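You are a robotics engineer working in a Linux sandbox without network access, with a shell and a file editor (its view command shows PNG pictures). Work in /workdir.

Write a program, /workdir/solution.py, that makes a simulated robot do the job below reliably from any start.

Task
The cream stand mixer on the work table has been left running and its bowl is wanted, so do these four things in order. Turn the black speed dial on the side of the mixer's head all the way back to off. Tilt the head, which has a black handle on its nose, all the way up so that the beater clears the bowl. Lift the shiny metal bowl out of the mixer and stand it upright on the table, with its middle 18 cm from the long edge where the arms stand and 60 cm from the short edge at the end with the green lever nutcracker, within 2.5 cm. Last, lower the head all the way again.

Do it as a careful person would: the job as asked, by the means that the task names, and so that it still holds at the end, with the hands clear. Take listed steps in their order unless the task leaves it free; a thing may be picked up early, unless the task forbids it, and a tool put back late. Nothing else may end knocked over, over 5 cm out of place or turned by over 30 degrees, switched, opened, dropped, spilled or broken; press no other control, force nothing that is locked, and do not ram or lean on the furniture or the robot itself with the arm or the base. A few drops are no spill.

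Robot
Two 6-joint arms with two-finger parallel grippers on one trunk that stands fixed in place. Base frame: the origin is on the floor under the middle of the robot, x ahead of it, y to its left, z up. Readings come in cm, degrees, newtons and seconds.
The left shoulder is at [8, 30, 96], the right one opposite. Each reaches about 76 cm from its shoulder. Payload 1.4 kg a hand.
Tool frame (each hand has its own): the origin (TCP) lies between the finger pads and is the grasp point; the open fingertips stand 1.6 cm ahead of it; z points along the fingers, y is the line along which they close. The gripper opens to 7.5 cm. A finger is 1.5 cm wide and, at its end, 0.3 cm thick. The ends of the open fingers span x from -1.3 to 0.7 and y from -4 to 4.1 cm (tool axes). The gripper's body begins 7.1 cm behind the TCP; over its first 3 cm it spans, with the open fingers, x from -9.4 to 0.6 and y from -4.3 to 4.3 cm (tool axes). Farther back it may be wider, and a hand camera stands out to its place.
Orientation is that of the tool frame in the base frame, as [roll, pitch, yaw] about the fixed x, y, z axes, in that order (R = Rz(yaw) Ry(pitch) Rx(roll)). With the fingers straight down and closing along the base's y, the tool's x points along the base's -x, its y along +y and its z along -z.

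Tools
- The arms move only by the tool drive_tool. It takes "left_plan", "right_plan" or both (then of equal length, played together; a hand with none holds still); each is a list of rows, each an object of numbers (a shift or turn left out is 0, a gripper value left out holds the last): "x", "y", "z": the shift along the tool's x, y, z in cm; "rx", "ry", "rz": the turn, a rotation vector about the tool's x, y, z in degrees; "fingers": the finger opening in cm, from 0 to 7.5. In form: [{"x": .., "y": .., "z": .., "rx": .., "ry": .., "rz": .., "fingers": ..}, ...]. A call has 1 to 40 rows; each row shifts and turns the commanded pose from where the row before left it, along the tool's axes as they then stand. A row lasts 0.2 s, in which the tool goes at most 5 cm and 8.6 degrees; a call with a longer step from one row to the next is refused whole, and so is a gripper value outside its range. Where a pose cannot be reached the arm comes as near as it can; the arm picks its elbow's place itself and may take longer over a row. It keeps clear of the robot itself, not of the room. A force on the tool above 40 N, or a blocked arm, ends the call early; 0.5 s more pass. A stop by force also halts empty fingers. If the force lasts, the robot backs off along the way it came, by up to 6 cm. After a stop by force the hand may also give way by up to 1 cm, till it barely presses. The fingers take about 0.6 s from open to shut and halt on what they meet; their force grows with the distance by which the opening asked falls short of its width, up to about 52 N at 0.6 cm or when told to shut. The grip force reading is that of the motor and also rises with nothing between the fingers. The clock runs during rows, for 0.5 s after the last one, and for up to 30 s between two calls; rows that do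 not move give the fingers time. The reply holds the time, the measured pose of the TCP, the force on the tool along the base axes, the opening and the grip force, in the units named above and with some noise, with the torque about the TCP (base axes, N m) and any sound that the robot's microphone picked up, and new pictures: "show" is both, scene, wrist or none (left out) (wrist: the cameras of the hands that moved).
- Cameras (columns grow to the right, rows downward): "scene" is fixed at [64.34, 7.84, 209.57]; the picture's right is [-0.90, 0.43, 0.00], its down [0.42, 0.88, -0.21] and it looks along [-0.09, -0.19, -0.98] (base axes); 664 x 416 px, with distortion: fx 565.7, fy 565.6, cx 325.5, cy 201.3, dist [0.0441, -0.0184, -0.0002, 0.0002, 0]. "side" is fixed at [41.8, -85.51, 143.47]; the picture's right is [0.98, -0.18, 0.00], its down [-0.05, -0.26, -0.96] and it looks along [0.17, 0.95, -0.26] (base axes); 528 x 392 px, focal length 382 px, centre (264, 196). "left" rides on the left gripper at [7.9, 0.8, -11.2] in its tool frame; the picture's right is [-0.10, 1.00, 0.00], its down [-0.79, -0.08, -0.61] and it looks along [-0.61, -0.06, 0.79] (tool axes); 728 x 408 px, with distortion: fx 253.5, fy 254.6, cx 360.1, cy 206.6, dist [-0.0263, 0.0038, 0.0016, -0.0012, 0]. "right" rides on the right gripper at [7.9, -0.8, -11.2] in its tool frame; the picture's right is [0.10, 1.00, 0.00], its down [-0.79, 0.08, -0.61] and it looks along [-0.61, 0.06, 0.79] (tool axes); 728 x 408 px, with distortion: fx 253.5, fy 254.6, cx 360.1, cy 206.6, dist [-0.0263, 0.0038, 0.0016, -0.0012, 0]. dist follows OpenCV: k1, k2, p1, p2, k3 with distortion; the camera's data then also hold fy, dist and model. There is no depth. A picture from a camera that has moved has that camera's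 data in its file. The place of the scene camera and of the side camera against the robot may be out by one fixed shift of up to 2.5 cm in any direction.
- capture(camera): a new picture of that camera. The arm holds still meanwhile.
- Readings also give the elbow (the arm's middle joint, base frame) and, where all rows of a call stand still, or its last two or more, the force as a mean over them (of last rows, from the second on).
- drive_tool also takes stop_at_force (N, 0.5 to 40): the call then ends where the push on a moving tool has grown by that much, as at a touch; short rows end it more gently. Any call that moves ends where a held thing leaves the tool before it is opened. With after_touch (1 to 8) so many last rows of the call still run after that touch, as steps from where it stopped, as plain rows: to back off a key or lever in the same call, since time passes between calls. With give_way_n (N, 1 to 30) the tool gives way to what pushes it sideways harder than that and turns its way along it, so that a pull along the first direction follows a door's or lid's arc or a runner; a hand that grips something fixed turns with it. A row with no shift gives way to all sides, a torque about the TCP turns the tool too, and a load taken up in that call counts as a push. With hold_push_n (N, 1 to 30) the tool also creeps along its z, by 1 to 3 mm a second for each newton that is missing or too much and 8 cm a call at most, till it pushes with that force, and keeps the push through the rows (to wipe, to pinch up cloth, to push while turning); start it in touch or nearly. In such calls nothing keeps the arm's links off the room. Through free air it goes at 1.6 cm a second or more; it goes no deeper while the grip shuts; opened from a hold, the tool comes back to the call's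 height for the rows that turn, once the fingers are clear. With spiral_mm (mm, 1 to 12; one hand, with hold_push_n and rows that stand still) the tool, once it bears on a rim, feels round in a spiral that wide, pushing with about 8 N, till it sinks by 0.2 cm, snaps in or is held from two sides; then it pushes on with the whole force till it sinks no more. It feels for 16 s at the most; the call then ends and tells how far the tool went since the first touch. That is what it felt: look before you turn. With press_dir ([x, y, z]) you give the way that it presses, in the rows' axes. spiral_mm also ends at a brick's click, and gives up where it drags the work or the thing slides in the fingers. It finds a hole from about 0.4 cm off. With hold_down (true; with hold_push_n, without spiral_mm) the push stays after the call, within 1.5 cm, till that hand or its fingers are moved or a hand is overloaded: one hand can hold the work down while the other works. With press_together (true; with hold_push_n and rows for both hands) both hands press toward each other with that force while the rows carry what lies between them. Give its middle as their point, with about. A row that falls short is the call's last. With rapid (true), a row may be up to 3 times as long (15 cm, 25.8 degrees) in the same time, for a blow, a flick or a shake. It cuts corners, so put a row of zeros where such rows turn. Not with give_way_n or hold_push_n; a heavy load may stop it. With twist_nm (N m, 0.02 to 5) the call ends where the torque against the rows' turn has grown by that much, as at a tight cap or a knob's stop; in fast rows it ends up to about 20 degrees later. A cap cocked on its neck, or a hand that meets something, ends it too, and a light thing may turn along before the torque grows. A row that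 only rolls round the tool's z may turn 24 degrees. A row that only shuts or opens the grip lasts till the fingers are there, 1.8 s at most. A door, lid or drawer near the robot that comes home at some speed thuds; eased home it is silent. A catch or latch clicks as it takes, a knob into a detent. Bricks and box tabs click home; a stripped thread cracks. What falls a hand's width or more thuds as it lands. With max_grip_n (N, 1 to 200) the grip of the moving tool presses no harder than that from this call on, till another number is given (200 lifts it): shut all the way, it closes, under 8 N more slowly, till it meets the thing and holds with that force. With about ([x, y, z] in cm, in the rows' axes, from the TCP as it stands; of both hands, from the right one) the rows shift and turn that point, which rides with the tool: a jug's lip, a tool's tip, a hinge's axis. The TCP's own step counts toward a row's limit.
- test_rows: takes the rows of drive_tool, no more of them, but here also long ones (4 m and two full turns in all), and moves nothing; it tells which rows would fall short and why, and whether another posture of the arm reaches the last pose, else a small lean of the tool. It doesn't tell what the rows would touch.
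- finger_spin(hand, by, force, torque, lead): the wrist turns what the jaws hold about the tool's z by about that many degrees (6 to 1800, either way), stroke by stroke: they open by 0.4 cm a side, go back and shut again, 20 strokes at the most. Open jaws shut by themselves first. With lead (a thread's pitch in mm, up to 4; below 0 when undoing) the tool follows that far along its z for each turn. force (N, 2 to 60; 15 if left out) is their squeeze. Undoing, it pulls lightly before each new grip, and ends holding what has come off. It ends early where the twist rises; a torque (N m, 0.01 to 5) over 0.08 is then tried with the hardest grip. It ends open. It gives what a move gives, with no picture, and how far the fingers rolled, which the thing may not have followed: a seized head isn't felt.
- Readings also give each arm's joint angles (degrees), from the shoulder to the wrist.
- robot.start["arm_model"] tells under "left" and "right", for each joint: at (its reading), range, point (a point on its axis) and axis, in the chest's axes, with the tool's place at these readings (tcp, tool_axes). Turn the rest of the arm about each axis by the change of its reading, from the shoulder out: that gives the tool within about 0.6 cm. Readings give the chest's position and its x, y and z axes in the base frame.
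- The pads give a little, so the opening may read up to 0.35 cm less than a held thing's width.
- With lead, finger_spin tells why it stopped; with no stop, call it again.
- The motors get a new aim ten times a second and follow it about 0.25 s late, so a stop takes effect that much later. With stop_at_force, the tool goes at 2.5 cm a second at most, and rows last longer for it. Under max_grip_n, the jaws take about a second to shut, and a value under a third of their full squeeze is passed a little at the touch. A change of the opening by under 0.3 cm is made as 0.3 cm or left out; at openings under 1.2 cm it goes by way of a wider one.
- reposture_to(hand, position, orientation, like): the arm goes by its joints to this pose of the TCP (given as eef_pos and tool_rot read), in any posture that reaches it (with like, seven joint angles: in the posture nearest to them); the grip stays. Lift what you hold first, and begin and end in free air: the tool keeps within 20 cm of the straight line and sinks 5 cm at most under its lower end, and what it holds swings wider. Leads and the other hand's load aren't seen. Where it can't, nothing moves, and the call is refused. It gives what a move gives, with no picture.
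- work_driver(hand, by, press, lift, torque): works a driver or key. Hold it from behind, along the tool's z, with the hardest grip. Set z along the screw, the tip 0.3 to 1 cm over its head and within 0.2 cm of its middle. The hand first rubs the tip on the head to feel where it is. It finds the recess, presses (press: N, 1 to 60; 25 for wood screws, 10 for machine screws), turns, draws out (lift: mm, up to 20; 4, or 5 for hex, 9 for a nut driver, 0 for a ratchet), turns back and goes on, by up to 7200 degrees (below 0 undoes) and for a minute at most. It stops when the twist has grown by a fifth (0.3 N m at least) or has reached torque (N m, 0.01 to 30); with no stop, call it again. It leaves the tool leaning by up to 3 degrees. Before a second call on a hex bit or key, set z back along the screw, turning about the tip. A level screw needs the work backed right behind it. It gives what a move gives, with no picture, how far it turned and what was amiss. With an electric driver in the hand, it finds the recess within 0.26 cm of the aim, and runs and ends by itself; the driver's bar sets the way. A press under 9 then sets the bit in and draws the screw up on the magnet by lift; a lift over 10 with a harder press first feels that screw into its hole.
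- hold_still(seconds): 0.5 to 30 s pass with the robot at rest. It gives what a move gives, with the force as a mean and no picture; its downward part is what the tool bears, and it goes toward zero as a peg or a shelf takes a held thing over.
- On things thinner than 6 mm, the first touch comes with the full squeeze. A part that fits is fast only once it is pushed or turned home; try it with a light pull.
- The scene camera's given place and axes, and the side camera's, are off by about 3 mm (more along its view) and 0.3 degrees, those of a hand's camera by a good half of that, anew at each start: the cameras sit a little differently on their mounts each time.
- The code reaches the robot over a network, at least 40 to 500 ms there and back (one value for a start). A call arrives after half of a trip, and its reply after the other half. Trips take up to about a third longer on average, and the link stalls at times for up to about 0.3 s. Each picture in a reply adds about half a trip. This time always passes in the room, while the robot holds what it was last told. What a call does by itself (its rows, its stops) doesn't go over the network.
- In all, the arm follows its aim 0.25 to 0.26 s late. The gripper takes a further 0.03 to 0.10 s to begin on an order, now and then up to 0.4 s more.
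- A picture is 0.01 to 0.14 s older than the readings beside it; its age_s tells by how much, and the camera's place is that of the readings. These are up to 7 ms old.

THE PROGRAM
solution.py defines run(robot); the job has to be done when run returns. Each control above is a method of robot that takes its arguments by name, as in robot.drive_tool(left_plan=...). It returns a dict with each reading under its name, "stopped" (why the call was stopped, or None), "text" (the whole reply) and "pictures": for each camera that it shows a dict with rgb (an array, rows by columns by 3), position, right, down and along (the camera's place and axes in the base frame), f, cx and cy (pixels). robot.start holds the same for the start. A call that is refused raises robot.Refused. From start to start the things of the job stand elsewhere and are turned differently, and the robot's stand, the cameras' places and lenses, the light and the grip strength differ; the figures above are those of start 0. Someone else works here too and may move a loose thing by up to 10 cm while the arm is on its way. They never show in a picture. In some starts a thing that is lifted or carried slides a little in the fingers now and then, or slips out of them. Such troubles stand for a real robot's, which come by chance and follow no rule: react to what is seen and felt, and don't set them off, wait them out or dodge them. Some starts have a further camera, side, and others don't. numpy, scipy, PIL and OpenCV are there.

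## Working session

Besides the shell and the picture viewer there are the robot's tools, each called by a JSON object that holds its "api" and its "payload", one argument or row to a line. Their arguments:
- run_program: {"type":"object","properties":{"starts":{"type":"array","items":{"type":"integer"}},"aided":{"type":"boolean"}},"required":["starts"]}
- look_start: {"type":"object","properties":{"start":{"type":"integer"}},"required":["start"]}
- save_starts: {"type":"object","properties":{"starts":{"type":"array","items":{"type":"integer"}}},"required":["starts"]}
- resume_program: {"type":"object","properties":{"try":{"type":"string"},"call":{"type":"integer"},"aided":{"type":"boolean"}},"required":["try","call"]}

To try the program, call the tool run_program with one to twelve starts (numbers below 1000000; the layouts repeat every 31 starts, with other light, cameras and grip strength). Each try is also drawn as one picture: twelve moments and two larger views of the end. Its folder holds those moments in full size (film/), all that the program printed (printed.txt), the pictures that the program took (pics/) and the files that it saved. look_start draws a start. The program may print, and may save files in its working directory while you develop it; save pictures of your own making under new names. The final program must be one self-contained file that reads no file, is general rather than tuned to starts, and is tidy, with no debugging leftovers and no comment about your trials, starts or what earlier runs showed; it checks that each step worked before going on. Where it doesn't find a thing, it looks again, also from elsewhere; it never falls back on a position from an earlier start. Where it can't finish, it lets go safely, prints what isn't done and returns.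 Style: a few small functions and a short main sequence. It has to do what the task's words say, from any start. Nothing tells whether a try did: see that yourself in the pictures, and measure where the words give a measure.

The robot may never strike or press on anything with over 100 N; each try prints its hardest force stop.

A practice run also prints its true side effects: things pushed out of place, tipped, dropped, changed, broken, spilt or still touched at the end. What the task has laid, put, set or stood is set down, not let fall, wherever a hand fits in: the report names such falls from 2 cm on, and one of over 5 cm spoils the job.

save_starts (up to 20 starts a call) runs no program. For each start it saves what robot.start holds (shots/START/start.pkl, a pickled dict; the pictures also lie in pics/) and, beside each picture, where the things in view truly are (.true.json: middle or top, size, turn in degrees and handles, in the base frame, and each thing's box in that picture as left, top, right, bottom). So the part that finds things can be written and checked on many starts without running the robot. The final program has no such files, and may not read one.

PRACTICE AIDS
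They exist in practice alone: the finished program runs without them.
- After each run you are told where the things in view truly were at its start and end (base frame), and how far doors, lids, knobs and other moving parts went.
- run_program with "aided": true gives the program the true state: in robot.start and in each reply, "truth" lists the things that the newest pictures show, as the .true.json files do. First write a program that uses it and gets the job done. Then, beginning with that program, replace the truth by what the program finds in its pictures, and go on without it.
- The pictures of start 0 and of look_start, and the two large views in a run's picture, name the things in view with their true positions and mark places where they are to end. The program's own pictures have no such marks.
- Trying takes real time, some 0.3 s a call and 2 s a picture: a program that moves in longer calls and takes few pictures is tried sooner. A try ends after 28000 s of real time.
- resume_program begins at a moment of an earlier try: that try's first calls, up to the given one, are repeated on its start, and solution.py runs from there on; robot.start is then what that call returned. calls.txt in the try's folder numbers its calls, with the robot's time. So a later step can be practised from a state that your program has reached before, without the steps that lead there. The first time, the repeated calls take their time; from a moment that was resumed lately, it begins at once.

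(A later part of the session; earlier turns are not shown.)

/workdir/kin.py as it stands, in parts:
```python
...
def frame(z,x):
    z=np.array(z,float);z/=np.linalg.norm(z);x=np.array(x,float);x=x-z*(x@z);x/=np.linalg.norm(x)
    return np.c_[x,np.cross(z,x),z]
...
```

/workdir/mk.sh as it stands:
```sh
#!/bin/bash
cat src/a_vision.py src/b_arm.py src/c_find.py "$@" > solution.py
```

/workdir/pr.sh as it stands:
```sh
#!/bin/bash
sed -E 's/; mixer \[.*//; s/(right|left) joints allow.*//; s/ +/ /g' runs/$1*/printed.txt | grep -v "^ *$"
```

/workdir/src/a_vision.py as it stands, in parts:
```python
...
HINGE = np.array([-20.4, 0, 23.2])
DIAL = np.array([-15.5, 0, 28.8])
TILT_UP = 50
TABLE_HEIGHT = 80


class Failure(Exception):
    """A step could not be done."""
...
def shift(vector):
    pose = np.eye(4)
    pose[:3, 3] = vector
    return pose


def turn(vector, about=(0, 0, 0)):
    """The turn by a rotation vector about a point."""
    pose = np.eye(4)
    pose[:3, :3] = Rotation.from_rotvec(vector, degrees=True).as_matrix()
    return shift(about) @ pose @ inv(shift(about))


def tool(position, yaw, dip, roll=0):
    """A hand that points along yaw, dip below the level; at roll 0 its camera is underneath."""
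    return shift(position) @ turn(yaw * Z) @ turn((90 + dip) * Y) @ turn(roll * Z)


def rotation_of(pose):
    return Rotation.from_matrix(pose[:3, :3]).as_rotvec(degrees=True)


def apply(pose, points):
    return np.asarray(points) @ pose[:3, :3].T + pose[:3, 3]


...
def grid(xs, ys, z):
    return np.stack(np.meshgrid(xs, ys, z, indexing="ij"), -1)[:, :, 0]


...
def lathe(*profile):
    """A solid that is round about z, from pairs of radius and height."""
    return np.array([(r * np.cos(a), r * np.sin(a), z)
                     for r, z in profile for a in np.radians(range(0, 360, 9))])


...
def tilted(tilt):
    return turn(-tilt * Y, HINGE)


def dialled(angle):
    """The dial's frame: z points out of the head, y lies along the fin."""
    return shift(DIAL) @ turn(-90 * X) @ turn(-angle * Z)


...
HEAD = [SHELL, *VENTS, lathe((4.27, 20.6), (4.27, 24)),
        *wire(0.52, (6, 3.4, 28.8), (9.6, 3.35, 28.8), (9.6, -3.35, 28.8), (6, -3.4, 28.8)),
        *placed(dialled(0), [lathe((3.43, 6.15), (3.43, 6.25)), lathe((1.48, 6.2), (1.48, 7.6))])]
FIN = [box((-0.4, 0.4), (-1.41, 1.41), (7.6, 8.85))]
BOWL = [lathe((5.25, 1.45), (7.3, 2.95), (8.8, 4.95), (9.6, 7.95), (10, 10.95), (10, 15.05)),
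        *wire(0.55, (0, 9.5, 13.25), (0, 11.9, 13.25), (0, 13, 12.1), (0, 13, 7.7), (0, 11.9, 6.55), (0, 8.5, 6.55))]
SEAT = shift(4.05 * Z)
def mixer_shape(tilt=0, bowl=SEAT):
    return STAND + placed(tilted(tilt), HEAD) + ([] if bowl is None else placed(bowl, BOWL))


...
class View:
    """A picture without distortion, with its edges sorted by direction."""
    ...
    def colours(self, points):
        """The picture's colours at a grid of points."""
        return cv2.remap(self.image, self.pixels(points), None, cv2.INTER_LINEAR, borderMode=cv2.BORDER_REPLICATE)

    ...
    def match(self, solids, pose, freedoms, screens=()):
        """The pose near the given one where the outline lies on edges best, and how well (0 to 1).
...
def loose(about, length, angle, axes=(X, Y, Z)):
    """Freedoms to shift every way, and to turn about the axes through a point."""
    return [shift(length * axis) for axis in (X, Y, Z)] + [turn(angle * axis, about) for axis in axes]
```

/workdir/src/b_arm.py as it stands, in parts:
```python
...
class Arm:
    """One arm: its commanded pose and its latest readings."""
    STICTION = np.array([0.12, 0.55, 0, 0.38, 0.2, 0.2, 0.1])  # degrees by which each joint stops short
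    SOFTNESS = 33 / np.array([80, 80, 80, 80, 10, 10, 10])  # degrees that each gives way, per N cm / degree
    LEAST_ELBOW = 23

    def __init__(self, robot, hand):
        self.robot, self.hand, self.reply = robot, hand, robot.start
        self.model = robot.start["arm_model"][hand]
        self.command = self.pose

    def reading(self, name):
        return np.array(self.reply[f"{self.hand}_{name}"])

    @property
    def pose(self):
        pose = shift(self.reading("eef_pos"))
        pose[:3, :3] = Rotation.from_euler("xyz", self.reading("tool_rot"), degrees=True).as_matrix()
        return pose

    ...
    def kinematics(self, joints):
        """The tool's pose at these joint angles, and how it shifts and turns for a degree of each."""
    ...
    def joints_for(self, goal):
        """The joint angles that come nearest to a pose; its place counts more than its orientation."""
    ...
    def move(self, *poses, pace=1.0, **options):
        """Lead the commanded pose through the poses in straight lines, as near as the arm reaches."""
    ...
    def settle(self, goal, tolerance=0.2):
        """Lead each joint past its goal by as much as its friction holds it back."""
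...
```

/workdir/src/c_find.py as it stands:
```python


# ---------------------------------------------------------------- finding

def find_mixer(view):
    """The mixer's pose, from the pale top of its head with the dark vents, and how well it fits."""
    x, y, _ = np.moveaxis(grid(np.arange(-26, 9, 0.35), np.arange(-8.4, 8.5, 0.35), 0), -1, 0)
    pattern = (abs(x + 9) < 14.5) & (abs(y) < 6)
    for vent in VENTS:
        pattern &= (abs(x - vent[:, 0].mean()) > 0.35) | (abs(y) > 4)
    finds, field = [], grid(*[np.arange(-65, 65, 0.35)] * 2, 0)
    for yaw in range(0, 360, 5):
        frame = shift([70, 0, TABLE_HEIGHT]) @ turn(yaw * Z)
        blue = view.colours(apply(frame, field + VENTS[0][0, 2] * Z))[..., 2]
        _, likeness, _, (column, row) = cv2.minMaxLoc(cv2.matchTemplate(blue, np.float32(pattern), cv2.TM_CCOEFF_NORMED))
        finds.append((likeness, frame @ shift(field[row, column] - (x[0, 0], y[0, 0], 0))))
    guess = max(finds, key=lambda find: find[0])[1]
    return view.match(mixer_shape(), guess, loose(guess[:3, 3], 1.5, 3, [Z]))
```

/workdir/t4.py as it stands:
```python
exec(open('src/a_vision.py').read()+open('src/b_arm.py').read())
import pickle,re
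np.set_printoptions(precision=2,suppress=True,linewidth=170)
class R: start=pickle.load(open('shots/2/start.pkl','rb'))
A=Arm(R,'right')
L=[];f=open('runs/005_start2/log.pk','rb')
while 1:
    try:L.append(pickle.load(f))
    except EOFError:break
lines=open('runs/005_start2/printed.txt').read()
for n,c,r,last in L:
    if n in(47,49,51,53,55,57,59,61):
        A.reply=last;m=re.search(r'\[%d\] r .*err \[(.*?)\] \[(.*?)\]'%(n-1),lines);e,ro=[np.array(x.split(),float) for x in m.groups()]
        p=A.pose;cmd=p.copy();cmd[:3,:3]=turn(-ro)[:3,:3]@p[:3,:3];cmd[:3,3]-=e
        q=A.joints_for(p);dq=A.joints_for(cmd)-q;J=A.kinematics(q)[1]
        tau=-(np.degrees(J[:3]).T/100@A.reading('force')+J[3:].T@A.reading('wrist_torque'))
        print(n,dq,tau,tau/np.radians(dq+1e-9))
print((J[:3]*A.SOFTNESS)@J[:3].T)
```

```bash
cd /workdir && ./pr.sh 005_start2 | sed -E 's/; bowl.*//' | sed -n '/\[14\]/,$p' | cut -c1-175
```

```text
 [14] r 20.9 at [ 71.53 -31.13 106.5 ] err [ 0.48 -0.8 -0.74] [-0.2 -0.3 -1.7] F [2.0, -1.6, -0.3] [-0.08, -0.09, -0.02] w 3.13 q [-12, 45, 65, -16, 35, -34] 
 [15] pic right dial 60.1; head -0.0
 match 21 -> [ 64.91 -14.66 78.38] d [-0.09 0.15 -0. ] [ 0. -0.1 0.2] fit 0.252
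TCP [-16.25 8.2 27.82]
 [16] r 23.9 at [ 71.67 -31.3 106.66] err [ 0.44 -0.64 -0.6 ] [ 0. 0.4 -1.4] F [8.2, -1.5, 0.7] [0.01, 0.22, -0.07] w 3.1 q [-12, 44, 68, -18, 34, -48] 
 [17] pic scene dial 46.7; head -0.0
 [18] r 25.3 at [ 71.8 -31.42 106.81] err [ 0.53 -0.73 -0.51] [ 0.2 0.2 -1.7] F [9.0, -1.4, 0.7] [0.22, 0.06, -0.17] w 3.1 q [-11, 44, 72, -22, 35, -63] 
 [19] pic scene dial 31.8; head -0.0
 [20] r 26.8 at [ 71.87 -31.47 107.04] err [ 0.58 -0.76 -0.35] [ 0.3 0.4 -2.3] F [5.4, -1.1, -1.2] [0.18, -0.1, -0.04] w 3.1 q [-11, 43, 75, -24, 36, -78] 
 [21] pic scene dial 17.3; head -0.0
 [22] r 28.2 at [ 71.88 -31.56 107.29] err [ 0.58 -0.84 -0.18] [-0.1 0.7 -2.7] F [6.4, -1.6, -0.2] [0.16, -0.13, -0.09] w 3.1 q [-11, 43, 76, -25, 36, -93] 
 [23] pic scene dial 2.5; head -0.0
 [24] r 29.3 at [ 71.87 -31.57 107.33] err [ 0.57 -0.85 -0.17] [ 1.2 1.9 -3.1] F [1.1, 0.7, 0.1] [0.31, 0.07, -0.15] w 3.1 q [-11, 43, 77, -25, 36, -98] 
 [25] pic scene dial -0.0; head -0.0
 [26] r 30.5 at [ 71.88 -31.64 107.45] err [ 0.58 -0.93 -0.08] [ 1.5 2.1 -3.6] F [3.2, 1.0, 1.0] [0.37, 0.24, -0.07] w 3.13 q [-11, 43, 78, -26, 37, -103] 
 [27] pic scene dial -0.0; head -0.0
 [28] r 31.7 at [ 71.38 -30.91 107.73] err [ 0.08 -0.2 0.2 ] [ 0.7 0.4 -0.7] F [6.5, -1.0, 1.5] [0.07, 0.16, -0.05] w 5.51 q [-11, 43, 78, -28, 34, -104] 
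 [29] r 32.9 at [ 64.57 -37.62 107.4 ] err [ 0.38 -0.01 -0.43] [-0.1 0.5 -0.3] F [7.9, -2.7, -0.6] [-0.01, 0.05, -0.04] w 5.51 q [-20, 32, 94, -30, 24, -95] 
 [30] pic right dial -0.0; head -0.0
 match 21 -> [ 64.88 -14.66 78.21] d [-0.03 0. -0.18] [ 0.5 0.4 -0.5] fit 0.249
 match 1 -> [ 76.81 -25.05 106.84] d [-0. 0. -0.] [-42. -42.6 2.1] fit 0.119
DIAL 0.1254981163888047 0.11941592124147149
 [31] r 36.0 at [ 50.77 -27.45 107.97] err [ 0.45 -0.47 0.27] [-0.3 -0.6 -0.2] F [5.1, -0.9, -1.1] [0.02, 0.04, 0.06] w 5.51 q [-7, -4, 140, -44, 48, -92] 
 [32] pic right dial -0.0; head -0.0
 match 21 -> [ 64.61 -15.06 77.19] d [-0.27 -0.4 -1.02] [-1.2 1.3 -0.9] fit 0.283
 [33] r 38.7 at [ 51.42 -15.25 104.36] err [-0.23 -0.35 -0.33] [-0.1 0.8 -0.1] F [-2.3, -2.2, 0.5] [-0.08, 0.09, 0.08] w 5.51 q [12, 19, 142, -84, 58, -82] 
 [34] pic right dial -0.0; head -0.0
 match 21 -> [ 65.58 -15.45 77.93] d [ 0.97 -0.38 0.74] [-0.5 -1. 0.6] fit 0.371
 [35] r 41.3 at [ 53.81 -13.26 106.02] err [-0.18 -0.16 0.08] [0.2 0. 0. ] F [0.6, -1.0, -1.2] [0.01, -0.08, 0.01] w 5.51 q [14, 21, 134, -80, 60, -83] 
 [36] r 42.1 at [ 54.16 -13.15 106.11] err [-0.15 -0.16 0.36] [ 0.4 -0.3 0. ] F [-3.8, -1.1, 1.7] [0.06, -0.08, 0.06] w 5.51 q [14, 22, 134, -79, 60, -83] 
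 [37] r 42.9 at [ 54.25 -13.13 105.7 ] err [-0.09 -0.16 0.22] [ 0.2 -0.4 0. ] F [0.3, -1.3, -1.2] [-0.02, -0.12, 0.07] w 5.51 q [14, 22, 134, -79, 60, -84] 
 [38] r 44.4 at [ 57.56 -9.7 106.89] err [-0.24 -0.21 0.45] [ 0.4 -0.4 0.1] F [-5.4, -3.2, 2.5] [0.04, 0.03, 0.08] w 5.51 q [18, 27, 122, -72, 63, -84] 
 [39] pic right dial -0.0; head -0.0
 match 21 -> [ 65.64 -15.6 78.45] d [ 0.06 -0.15 0.52] [ 0.1 -0.3 -0.8] fit 0.302
TCP [ 9.59 3.2 28.4 ]
 [40] r 46.4 at [ 57.72 -9.74 106.67] err [-0.15 -0.21 -0.11] [0.3 0.4 0.1] F [-2.6, -0.9, -0.9] [0.04, -0.04, 0.0] w 5.51 q [18, 27, 122, -71, 64, -85] 
 [41] r 47.1 at [ 57.76 -9.69 106.77] err [-0.03 -0.16 -0.54] [-0. 0.8 0.2] F [-2.1, -2.1, 0.3] [0.0, 0.03, 0.05] w 5.51 q [18, 27, 122, -71, 64, -85] 
 [42] r 47.9 at [ 57.77 -9.7 106.82] err [ 0.08 -0.12 -0.93] [-0.3 1.3 0.2] F [0.0, -1.3, -1.4] [-0.03, -0.02, 0.05] w 5.51 q [18, 26, 122, -71, 64, -85] 
 [43] r 48.7 at [ 57.66 -9.81 107.43] err [ 0.09 -0.19 -0.72] [-0.3 1. 0.1] F [0.6, 0.5, 0.1] [-0.12, 0.12, 0.0] w 5.51 q [18, 26, 122, -71, 64, -85] 
 [44] r 52.4 at [ 57.74 -9.71 107.07] err [ 0.17 -0.09 -1.08] [-0.6 1.9 0.2] F [1.1, 0.5, -1.2] [-0.29, 0.0, -0.04] w 1.62 q [18, 26, 122, -70, 64, -85] 
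 [45] pic right dial 0.0; head 0.0
 match 21 -> [ 65.35 -15.83 78.55] d [-0.29 -0.24 0.1 ] [-0.3 0.5 0.9] fit 0.3
TCP [ 9.54 2.84 28.46]
 [46] r 54.9 at [ 57.69 -10.01 107.13] err [-0.25 0.19 -2.38] [-1.9 2.7 0.5] F [-3.6, -0.9, -3.6] [-0.33, -0.09, -0.17] w 1.51 q [17, 23, 122, -63, 63, -82] 
 [47] pic side dial 0.0; head 0.0
 [48] r 56.7 at [ 57.78 -10.04 107.23] err [-0.68 0.49 -4.31] [-2.8 5.7 1.9] F [-14.7, -4.7, -2.9] [-0.4, 0.15, 0.15] w 1.51 q [17, 20, 120, -56, 62, -78] 
 [49] pic side dial 0.0; head 0.0
 [50] r 58.0 at [ 58.18 -9.87 107.36] err [-0.89 1.09 -6.17] [-3.6 9.3 3.7] F [-19.8, -6.1, -7.2] [-0.46, -0.05, 0.02] w 1.51 q [17, 18, 117, -48, 62, -73] 
 [51] pic side dial 0.0; head 0.0
 [52] r 59.7 at [ 58.78 -9.46 107.62] err [-1.38 2.33 -8.78] [-3.7 14.7 6.3] F [-17.4, -2.5, -8.9] [-0.44, 0.03, 0.09] w 1.44 q [16, 17, 111, -36, 60, -66] 
 [53] pic side dial 0.0; head 0.2
 [54] r 61.0 at [ 59.15 -9.23 107.99] err [ -2.3 3.6 -11.13] [-3.7 19.5 8.3] F [-20.2, -2.8, -11.4] [-0.05, -0.51, -0.14] w 1.4 q [16, 17, 105, -24, 59, -59] 
 [55] pic side dial 0.0; head 0.9
 [56] r 62.7 at [ 62.61 -11.96 118.66] err [-1.97 3.56 -5.3 ] [-1.9 10.7 9. ] F [-13.0, -0.9, -6.1] [-0.53, 0.4, 0.68] w 1.3 q [12, 20, 82, -10, 56, -49] 
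 [57] pic side dial 0.0; head 23.0
 [58] r 64.0 at [ 65.74 -15.05 123.86] err [-1.92 3.24 -3.41] [-0.9 8. 9.1] F [-17.6, -1.0, -9.3] [-0.56, 0.24, 0.85] w 1.33 q [7, 29, 56, 5, 54, -40] 
 [59] pic side dial 0.0; head 35.9
 [60] r 65.2 at [ 66.8 -17.26 126.84] err [-2.19 2.25 -1.55] [-0.8 5.8 8. ] F [-2.6, -3.0, 5.9] [-0.68, 0.46, 1.07] w 1.37 q [4, 36, 39, 15, 53, -36] 
 [61] pic side dial 0.0; head 43.0
 [62] r 66.8 at [ 68.14 -19.13 128.64] err [-2.57 1.99 -0.96] [-2.5 0.5 6.9] F [-4.5, -4.0, 0.6] [-0.38, 0.41, 1.29] w 1.48 q [3, 47, 16, 23, 53, -34] right hand out of reach,
 [63] pic side dial 0.0; head 49.9
 [64] pic right dial 0.0; head 49.9
 [65] r 68.3 at [ 68.43 -19.55 129.04] err [-2.28 1.57 -0.56] [-1.7 0.4 3.2] F [-3.3, -0.9, 1.7] [-0.05, 0.09, 0.19] w 2.52 q [3, 46, 16, 23, 57, -34] 
 [66] pic side dial 0.0; head 49.9
```

```bash
cd /workdir && python3 t4.py; grep -a "click" runs/005_start2/printed.txt | cut -c1-12,170-500
```

```text
47 [-0.1  -0.71  0.   -1.72 -1.18  0.58  1.02] [-0.08 -1.52 -0.   -2.06 -0.76  0.08  0.18] [ 49.32 123.32  -0.    68.59  36.83   7.52   9.85]
49 [-0.12 -0.7   0.   -3.35 -2.58  1.92  0.79] [-0.65 -0.08 -0.   -3.64 -0.72  0.76  0.04] [306.03   6.35  -0.    62.25  16.08  22.74   2.97]
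51 [-0.3  -0.93  0.   -3.74 -5.46  3.47  0.41] [-0.82 -1.61 -0.   -6.2  -1.9   0.9  -0.04] [157.23  99.02  -0.    95.03  19.9   14.92  -5.46]
53 [-1.12 -1.5   0.   -4.19 -9.03  5.12 -0.96] [-2.35 -2.98 -0.   -6.66 -2.78  1.29 -0.3 ] [120.47 114.13  -0.    91.02  17.66  14.46  17.63]
55 [ -2.29  -1.38   0.    -5.53 -12.05   5.96  -1.82] [-2.57 -3.36 -0.   -7.56 -3.25  1.28 -0.41] [ 64.23 139.78  -0.    78.34  15.46  12.28  12.91]
57 [-1.73  0.65  0.   -2.9  -8.26  7.24 -0.74] [-2.52 -1.05 -0.   -3.73 -2.33  1.76 -0.35] [ 83.36 -92.76  -0.    73.61  16.14  13.96  27.43]
59 [-1.16  1.05  0.   -2.12 -6.65  7.92 -0.65] [-2.89 -0.91 -0.   -3.78 -2.99  2.36 -0.4 ] [142.47 -49.6   -0.   102.44  25.73  17.05  35.67]
61 [-0.31  1.84  0.   -1.04 -6.53  7.69 -0.23] [ 0.42  3.88 -0.    2.36  0.72  0.88  0.36] [ -78.41  120.61   -0.   -130.78   -6.3     6.58  -91.34]
[[ 0.25 -0.22 -0.21]
 [-0.22  0.67 -0.03]
 [-0.21 -0.03  1.2 ]]
  [24] r 29.allow a turn about the tool's z of: [210.0, -10.0] heard: click
```

```bash
cd /workdir && python3 - <<'E'
s=open('src/a_vision.py').read()
s=s.replace('''(10, 10.95), (10, 15.05)),
''','''(10, 10.95), (10, 15.05)), lathe((10, 15), (10, 15.05)),
''')
open('src/a_vision.py','w').write(s)
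s=open('src/b_arm.py').read()
s=s.replace("[80, 80, 80, 80, 10, 10, 10]","[80, 80, 80, 80, 13, 13, 13]")
s=s.replace('''                self.command = self.pose
                return

''','''                self.command = self.pose
                raise Failure(f"the {self.hand} arm was stopped: {self.reply['stopped']}")

    def leaning(self, pose, force, lever=(0, 0, 0)):
        """The command with which the hand, held at a pose, exerts a force at the end of a lever."""
        joints = self.joints_for(pose)
        load = np.r_[force, np.radians(np.cross(lever, force))]
        return self.kinematics(joints + self.SOFTNESS * (load @ self.kinematics(joints)[1]))[0]

''')
open('src/b_arm.py','w').write(s)
s=open('src/c_find.py').read()
s+='''

def find_edge(view, frame, distances, half_span):
    """The first long edge on the table as one goes along the frame's x, as a frame whose x crosses it."""
    frames = [frame @ turn(angle * Z) for angle in np.arange(-12, 12, 0.25)]
    field = grid(distances, np.arange(-half_span, half_span), 0)
    brightness = np.array([view.colours(apply(turned, field)).sum(2) for turned in frames])
    steps = abs(np.median(brightness[:, 4:] - brightness[:, :-4], axis=2))
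    strong = np.flatnonzero(steps.max(0) > 3)
    if not len(strong):
        raise Failure("an edge of the table is not in sight")
    steps = steps[:, :strong[0] + 8]
    angle, index = np.unravel_index(steps.argmax(), steps.shape)
    return frames[angle] @ shift(distances[index + 2] * X)


def find_goal(view, mixer):
    """The place for the bowl, in the mixer's frame."""
    table = mixer @ turn(-np.degrees(np.arctan2(mixer[1, 0], mixer[0, 0])) * Z)
    long_edge = find_edge(view, table @ shift(35 * Y) @ turn(180 * Z), np.arange(8, 45, 0.2), 18)
    short_edge = find_edge(view, long_edge @ shift(-FROM_LONG_EDGE * X) @ turn(-90 * Z), np.arange(0, 100, 0.2), 12)
    end = view.colours(apply(short_edge, grid(np.arange(-30.0, 0), np.arange(-65.0, 15), 0)))
    if (end[..., 1] > end[..., 0] + 0.7).sum() < 30:
        raise Failure("the green nutcracker is not in sight at this end of the table")
    normals = np.array([long_edge[:3, 0], short_edge[:3, 0], mixer[:3, 2]])
    points = np.array([long_edge[:3, 3], short_edge[:3, 3], mixer[:3, 3]])
    return apply(inv(mixer), np.linalg.solve(normals, (normals * points).sum(1) - (FROM_LONG_EDGE, FROM_SHORT_EDGE, 0)))
'''
open('src/c_find.py','w').write(s)
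s=open('src/a_vision.py').read()
s=s.replace("TABLE_HEIGHT = 80\n","TABLE_HEIGHT = 80\nFROM_LONG_EDGE, FROM_SHORT_EDGE = 18, 60\n")
open('src/a_vision.py','w').write(s)
E
cat > body.py <<'E'


DIAL_GRIP = tool(DIAL + 8.1 * Y, -90, 0, -30) @ shift(0.3 * X)
HEAD_GRIP = tool([9.5, 3.2, 28.8], -90, -15, -90)
BOWL_GRIP = tool([0, 12.2, 11.3], -90, 25)


class Job:
    def __init__(self, robot):
        self.robot, self.arm, self.watcher = robot, Arm(robot, "right"), Arm(robot, "left")
        self.tilt, self.bowl = 0, SEAT

    def sight(self, doubt):
        view = self.arm.view()
        self.mixer, fit = view.match(mixer_shape(self.tilt, self.bowl), self.mixer, loose(view.pose[:3, 3], doubt, 2 * doubt))
        return view

    def take_hold(self, grip, force):
        arm = self.arm
        arm.move(self.mixer @ grip @ shift(-11 * Z))
        self.sight(1.2)
        arm.move(self.mixer @ grip @ shift(-4.5 * Z), pace=0.6)
        self.sight(0.6)
        arm.settle(self.mixer @ grip @ shift(-3.5 * Z), 0.4)
        arm.settle(self.mixer @ grip, 0.4)
        self.sight(0.4);print('TCP',(inv(self.mixer@grip)@arm.pose)[:3,3])
        arm.settle(self.mixer @ grip)
        arm.grip(0, force)
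        self.sight(0.4);print('TCP',(inv(self.mixer@grip)@arm.pose)[:3,3])

    def let_go(self):
        self.arm.grip(5.5)
        self.arm.move(self.arm.command @ shift(-10 * Z))

    def see_tilt(self, guess):
        head, fit = self.watcher.view().match(HEAD, self.watched @ tilted(guess), [self.watched @ tilted(15) @ inv(self.watched)])
        self.tilt = -rotation_of(inv(self.watched) @ head)[1];print('TILT',self.tilt)

    def see_bowl(self, guess):
        guess = self.watched @ guess
        bowl, fit = self.watcher.view().match(BOWL, guess, loose(apply(guess, 8 * Z), 2, 6))
        self.bowl = inv(self.watched) @ bowl;print('BOWL',self.bowl[:3,3],rotation_of(self.bowl))

    def see_dial(self):
        self.arm.move(self.mixer @ tool(DIAL + 16 * Y, -90, 0, -60))
        view=self.sight(1.5)
        fin, fit = view.match(FIN, self.mixer @ dialled(60), [self.mixer @ turn(60 * Y, DIAL) @ inv(self.mixer)])
        a=(90 - rotation_of(inv(self.mixer @ dialled(60)) @ fin)[2]) % 180 - 30;print('DIAL',a)
        return a


def survey(job):
    job.mixer, fit = find_mixer(View(job.robot.start["pictures"]["scene"]))
    job.watcher.grip(0)
    job.watcher.move(tool([31, 41, 112], -12, 61))
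    view = job.watcher.view()
    job.watched, fit = view.match(mixer_shape(), job.mixer, loose(view.pose[:3, 3], 1.5, 3))
    job.goal = find_goal(view, job.watched);print('GOAL',job.goal)


def switch_off(job):
    arm = job.arm
    arm.grip(5.5)
    arm.move(tool([38, -36, 97], 0, 60), job.mixer @ tool(DIAL + 20 * Y, -90, 0, -30))
    job.see_dial()
    job.take_hold(DIAL_GRIP, 20)
    arm.move(*[job.mixer @ turn(angle * Y, DIAL) @ DIAL_GRIP for angle in np.linspace(0, 75, 4)[1:]], pace=0.6)
    job.let_go()
    job.see_dial()
    arm.move(job.mixer @ tool([2, 20, 28.8], -100, 0, -90))
    job.sight(1.2)


def tilt_head(job, goal):
    arm, start = job.arm, job.tilt
    way = np.sign(goal - start)
    job.take_hold(tilted(start) @ HEAD_GRIP, 30)

    def pushing(tilt, force):
        grip = tilted(tilt) @ HEAD_GRIP
        tangent = np.cross(grip[:3, 3] - HINGE, Y)
        return arm.leaning(job.mixer @ grip, job.mixer[:3, :3] @ tangent * way * force / norm(tangent))

    def felt():
        x, _, z = apply(inv(job.mixer), arm.pose[:3, 3]) - HINGE
        return np.degrees(np.arctan2(z, x))
    zero = felt() - start
    for force in range(6, 37, 3):
        arm.move(pushing(start + 3 * way, force));print('felt',force,felt()-zero)
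        if way * (felt() - zero - start) > 4:
            break
    arm.move(*[pushing(tilt, 6) for tilt in np.linspace(felt() - zero + 3 * way, goal, 16)]);print('felt',felt()-zero)
    job.see_tilt(goal)
    for force in (10,14,18,22,26):
        arm.move(pushing(goal, force));print('felt',force,felt()-zero)
        job.see_tilt(goal)
        if abs(job.tilt-goal)<.7: break
    arm.move(arm.pose)
    job.let_go()
    job.see_tilt(goal)


def move_bowl(job):
    arm = job.arm
    arm.move(job.mixer @ tool([0, 24, 32], -90, 5, -30), job.mixer @ job.bowl @ BOWL_GRIP @ shift(-14 * Z))
    job.see_bowl(job.bowl)
    job.bowl=SEAT
    job.take_hold(job.bowl @ BOWL_GRIP, 200)
    up = shift(2 * Z) @ job.bowl
    arm.move(arm.leaning(shift(2 * Z) @ arm.pose, 5 * Z, (job.mixer @ up - arm.pose)[:3, 3]), pace=0.3)
    job.see_bowl(up)
    for target in (up, up, shift([12, -8, 0]) @ up, shift(job.goal) @ up, shift(job.goal + 1.5 * Z), shift(job.goal - 0.5 * Z)):
        d = target @ inv(job.bowl)
        arm.move(job.mixer @ d @ inv(job.mixer) @ arm.command, pace=0.4)
        job.see_bowl(target)
    arm.view()
    arm.move(shift(-.7*Z)@arm.pose, pace=0.3)
    job.see_bowl(shift(job.goal))
    job.let_go()
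    job.see_bowl(shift(job.goal))
    arm.move(shift(12*Z)@arm.command, job.mixer @ tool([4, 20, 38], -90, -5, -30))


def run(robot):
    job = Job(robot)
    survey(job)
    switch_off(job)
    tilt_head(job, TILT_UP)
    move_bowl(job)
    tilt_head(job, 0)
E
cat > src/dbg.py <<'E'


# ---- debug
import pickle,time,re
np.set_printoptions(precision=2,suppress=True,linewidth=200)
_S={}
def _tr(r):
    o=[]
    T={t['name']:t for t in r.get('truth',[])}
    if 'stand mixer head' in T:
        t=T['stand mixer head'];_S['M']=shift(np.r_[np.array(t['pivot'][:2])+[-14.4,14.4],80])@turn(135*Z);o.append(f"head {t['now']}")
    if 'stand mixer speed dial' in T and T['stand mixer speed dial']['now']>.3: o.append(f"dial {T['stand mixer speed dial']['now']}")
    if 'mixer bowl' in T and 'M' in _S:
        t=T['mixer bowl'];a=np.radians(t['yaw']);c=apply(inv(_S['M']),np.array(t['centre'])-[1.77*np.cos(a),1.77*np.sin(a),7.55])
        if norm(c-4.05*Z)>.2: o.append(f"bowl {c.round(1)} yaw {t['yaw']+135} tilt {t['tilt']}")
    if 'work table' in T and 'M' in _S and 'g' not in _S:
        _S['g']=apply(inv(_S['M']),np.array(T['work table']['top'])+[-25,55,0]);o.append(f"goal {_S['g']}")
    return '; '.join(o)
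class Spy:
    def __init__(s,robot):
        s._r=robot;s.start=robot.start;s.Refused=robot.Refused;s.last=robot.start;s.n=0
        print('start',_tr(robot.start))
        for c in robot.start.get('pictures',{}): s._log(c,robot.start)
    def _log(s,c,r):
        with open('log.pk','ab') as f: pickle.dump((s.n,c,dict(pictures={c:r['pictures'][c]},truth=r.get('truth',[])),{k:v for k,v in s.last.items() if k not in('pictures',)}),f)
    def capture(s,camera):
        r=s._r.capture(camera=camera);s.n+=1;s._log(camera,r)
        print(f'  [{s.n}] pic',camera,_tr(r));return r
    def __getattr__(s,k):
        def f(**a):
            r=getattr(s._r,k)(**a);s.n+=1
            if 'right_eef_pos' in r: s.last=r
            return r
        return f
_drive=Arm.drive
def _d(s,rows,**k):
    _drive(s,rows,**k);r=s.reply;p=s.pose
    print(f'  [{s.robot.n}]',s.hand[0],round(r['t']),'at',p[:3,3].round(1),'err',(p[:3,3]-s.command[:3,3]).round(1),rotation_of(p@inv(s.command)).round().astype(int),'F',s.reading('force').round().astype(int),'w',s.opening,'q',np.delete(s.reading('joint angles'),2).round().astype(int),r['stopped'] or '',*[l for l in r['text'].split('\n') if not l.startswith(('left_','right_','chest','t:')) and 'joints allow' not in l])
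Arm.drive=_d
_match=View.match
def _m(s,solids,pose,*a,**k):
    F,sc=_match(s,solids,pose,*a,**k);print('    match',len(solids),F[:3,3].round(1),'d',(F[:3,3]-pose[:3,3]).round(1),rotation_of(F@inv(pose)).round(1),'fit',round(float(sc),3))
    with open('match.pk','ab') as f: pickle.dump((_S['r'].n,solids,pose,a,k,F,sc),f)
    return F,sc
View.match=_m
_run=run
def run(robot):
    _S['r']=Spy(robot)
    try: _run(_S['r'])
    finally: print('\n'*3000,end='')
E
cat > pr.sh <<'E'
#!/bin/bash
sed -E 's/ +/ /g; s/\[ /[/g; s/ \]/]/g; s/([0-9]\.[0-9]{3})[0-9]+/\1/g' runs/$1/printed.txt | grep -av "^ *$"
E
./mk.sh body.py src/dbg.py; python3 -c "import solution"
```

```text
(no output)
```

{"api": "run_program", "payload": {
  "starts": [2],
  "aided": true
}}

```text
start 2: the program ran to its end; ended at 185 s after 113 calls; force stops 0; side effects: none; picture: runs/009_start2/film.png
truly, at the start (base frame, cm): stand mixer speed dial middle [69.9, -30.6, 108.8], turned to 60.0 degrees (shut 0.0, open 120.0); stand mixer head middle [69.8, -20.1, 108.6], turned to -0.0 degrees (shut 0.0, open 50.0); mixer bowl middle [62.8, -15.7, 91.6], turned -135.0 degrees; work table top [90.0, -35.0, 80.0], turned -90.0 degrees; stand mixer beater middle [64.1, -14.5, 93.1], turned to 2949.0 degrees (shut 0.0, open 180.0); stand mixer middle [69.0, -19.4, 91.2], turned -135.0 degrees; daisy head middle [80.5, 20.1, 80.7], turned -50.0 degrees
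truly, at the end (base frame, cm): stand mixer speed dial middle [69.8, -30.3, 108.8], turned to 0.0 degrees (shut 0.0, open 120.0); stand mixer head middle [69.8, -19.9, 108.6], turned to -0.0 degrees (shut 0.0, open 50.0); mixer bowl middle [62.7, 19.0, 87.5], turned -121.0 degrees; work table top [90.0, -35.0, 80.0], turned -90.0 degrees; stand mixer beater middle [64.2, -14.1, 93.1], turned to 16683.6 degrees (shut 0.0, open 180.0); stand mixer middle [69.1, -19.2, 91.2], turned -136.0 degrees
truly, parts that move: stand mixer speed dial turns from 0 (shut) to 120 (open) degrees: 60 at the start, -0 to 60 on the way, 0 at the end; stand mixer head turns from 0 (shut) to 50 (open) degrees: -0 at the start, -0 to 50 on the way, -0 at the end; stand mixer beater turns from 0 (shut) to 180 (open) degrees: 2949 at the start, 2949 to 16683.6 on the way, 16683.6 at the end; typewriter S key slides from 0 (shut) to 12 (open) mm: -0 at the start, -0 to -0 on the way, -0 at the end; typewriter C key slides from 0 (shut) to 12 (open) mm: -0 at the start, -0 to -0 on the way, -0 at the end; typewriter D key slides from 0 (shut) to 12 (open) mm: -0 at the start, -0 to -0 on the way, -0 at the end; typewriter W key slides from 0 (shut) to 12 (open) mm: -0 at the start, -0 to -0 on the way, -0 at the end; flower press crank turns from 0 (shut) to 1800 (open) degrees: 0 at the start, 0 to 0 on the way, 0 at the end
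```

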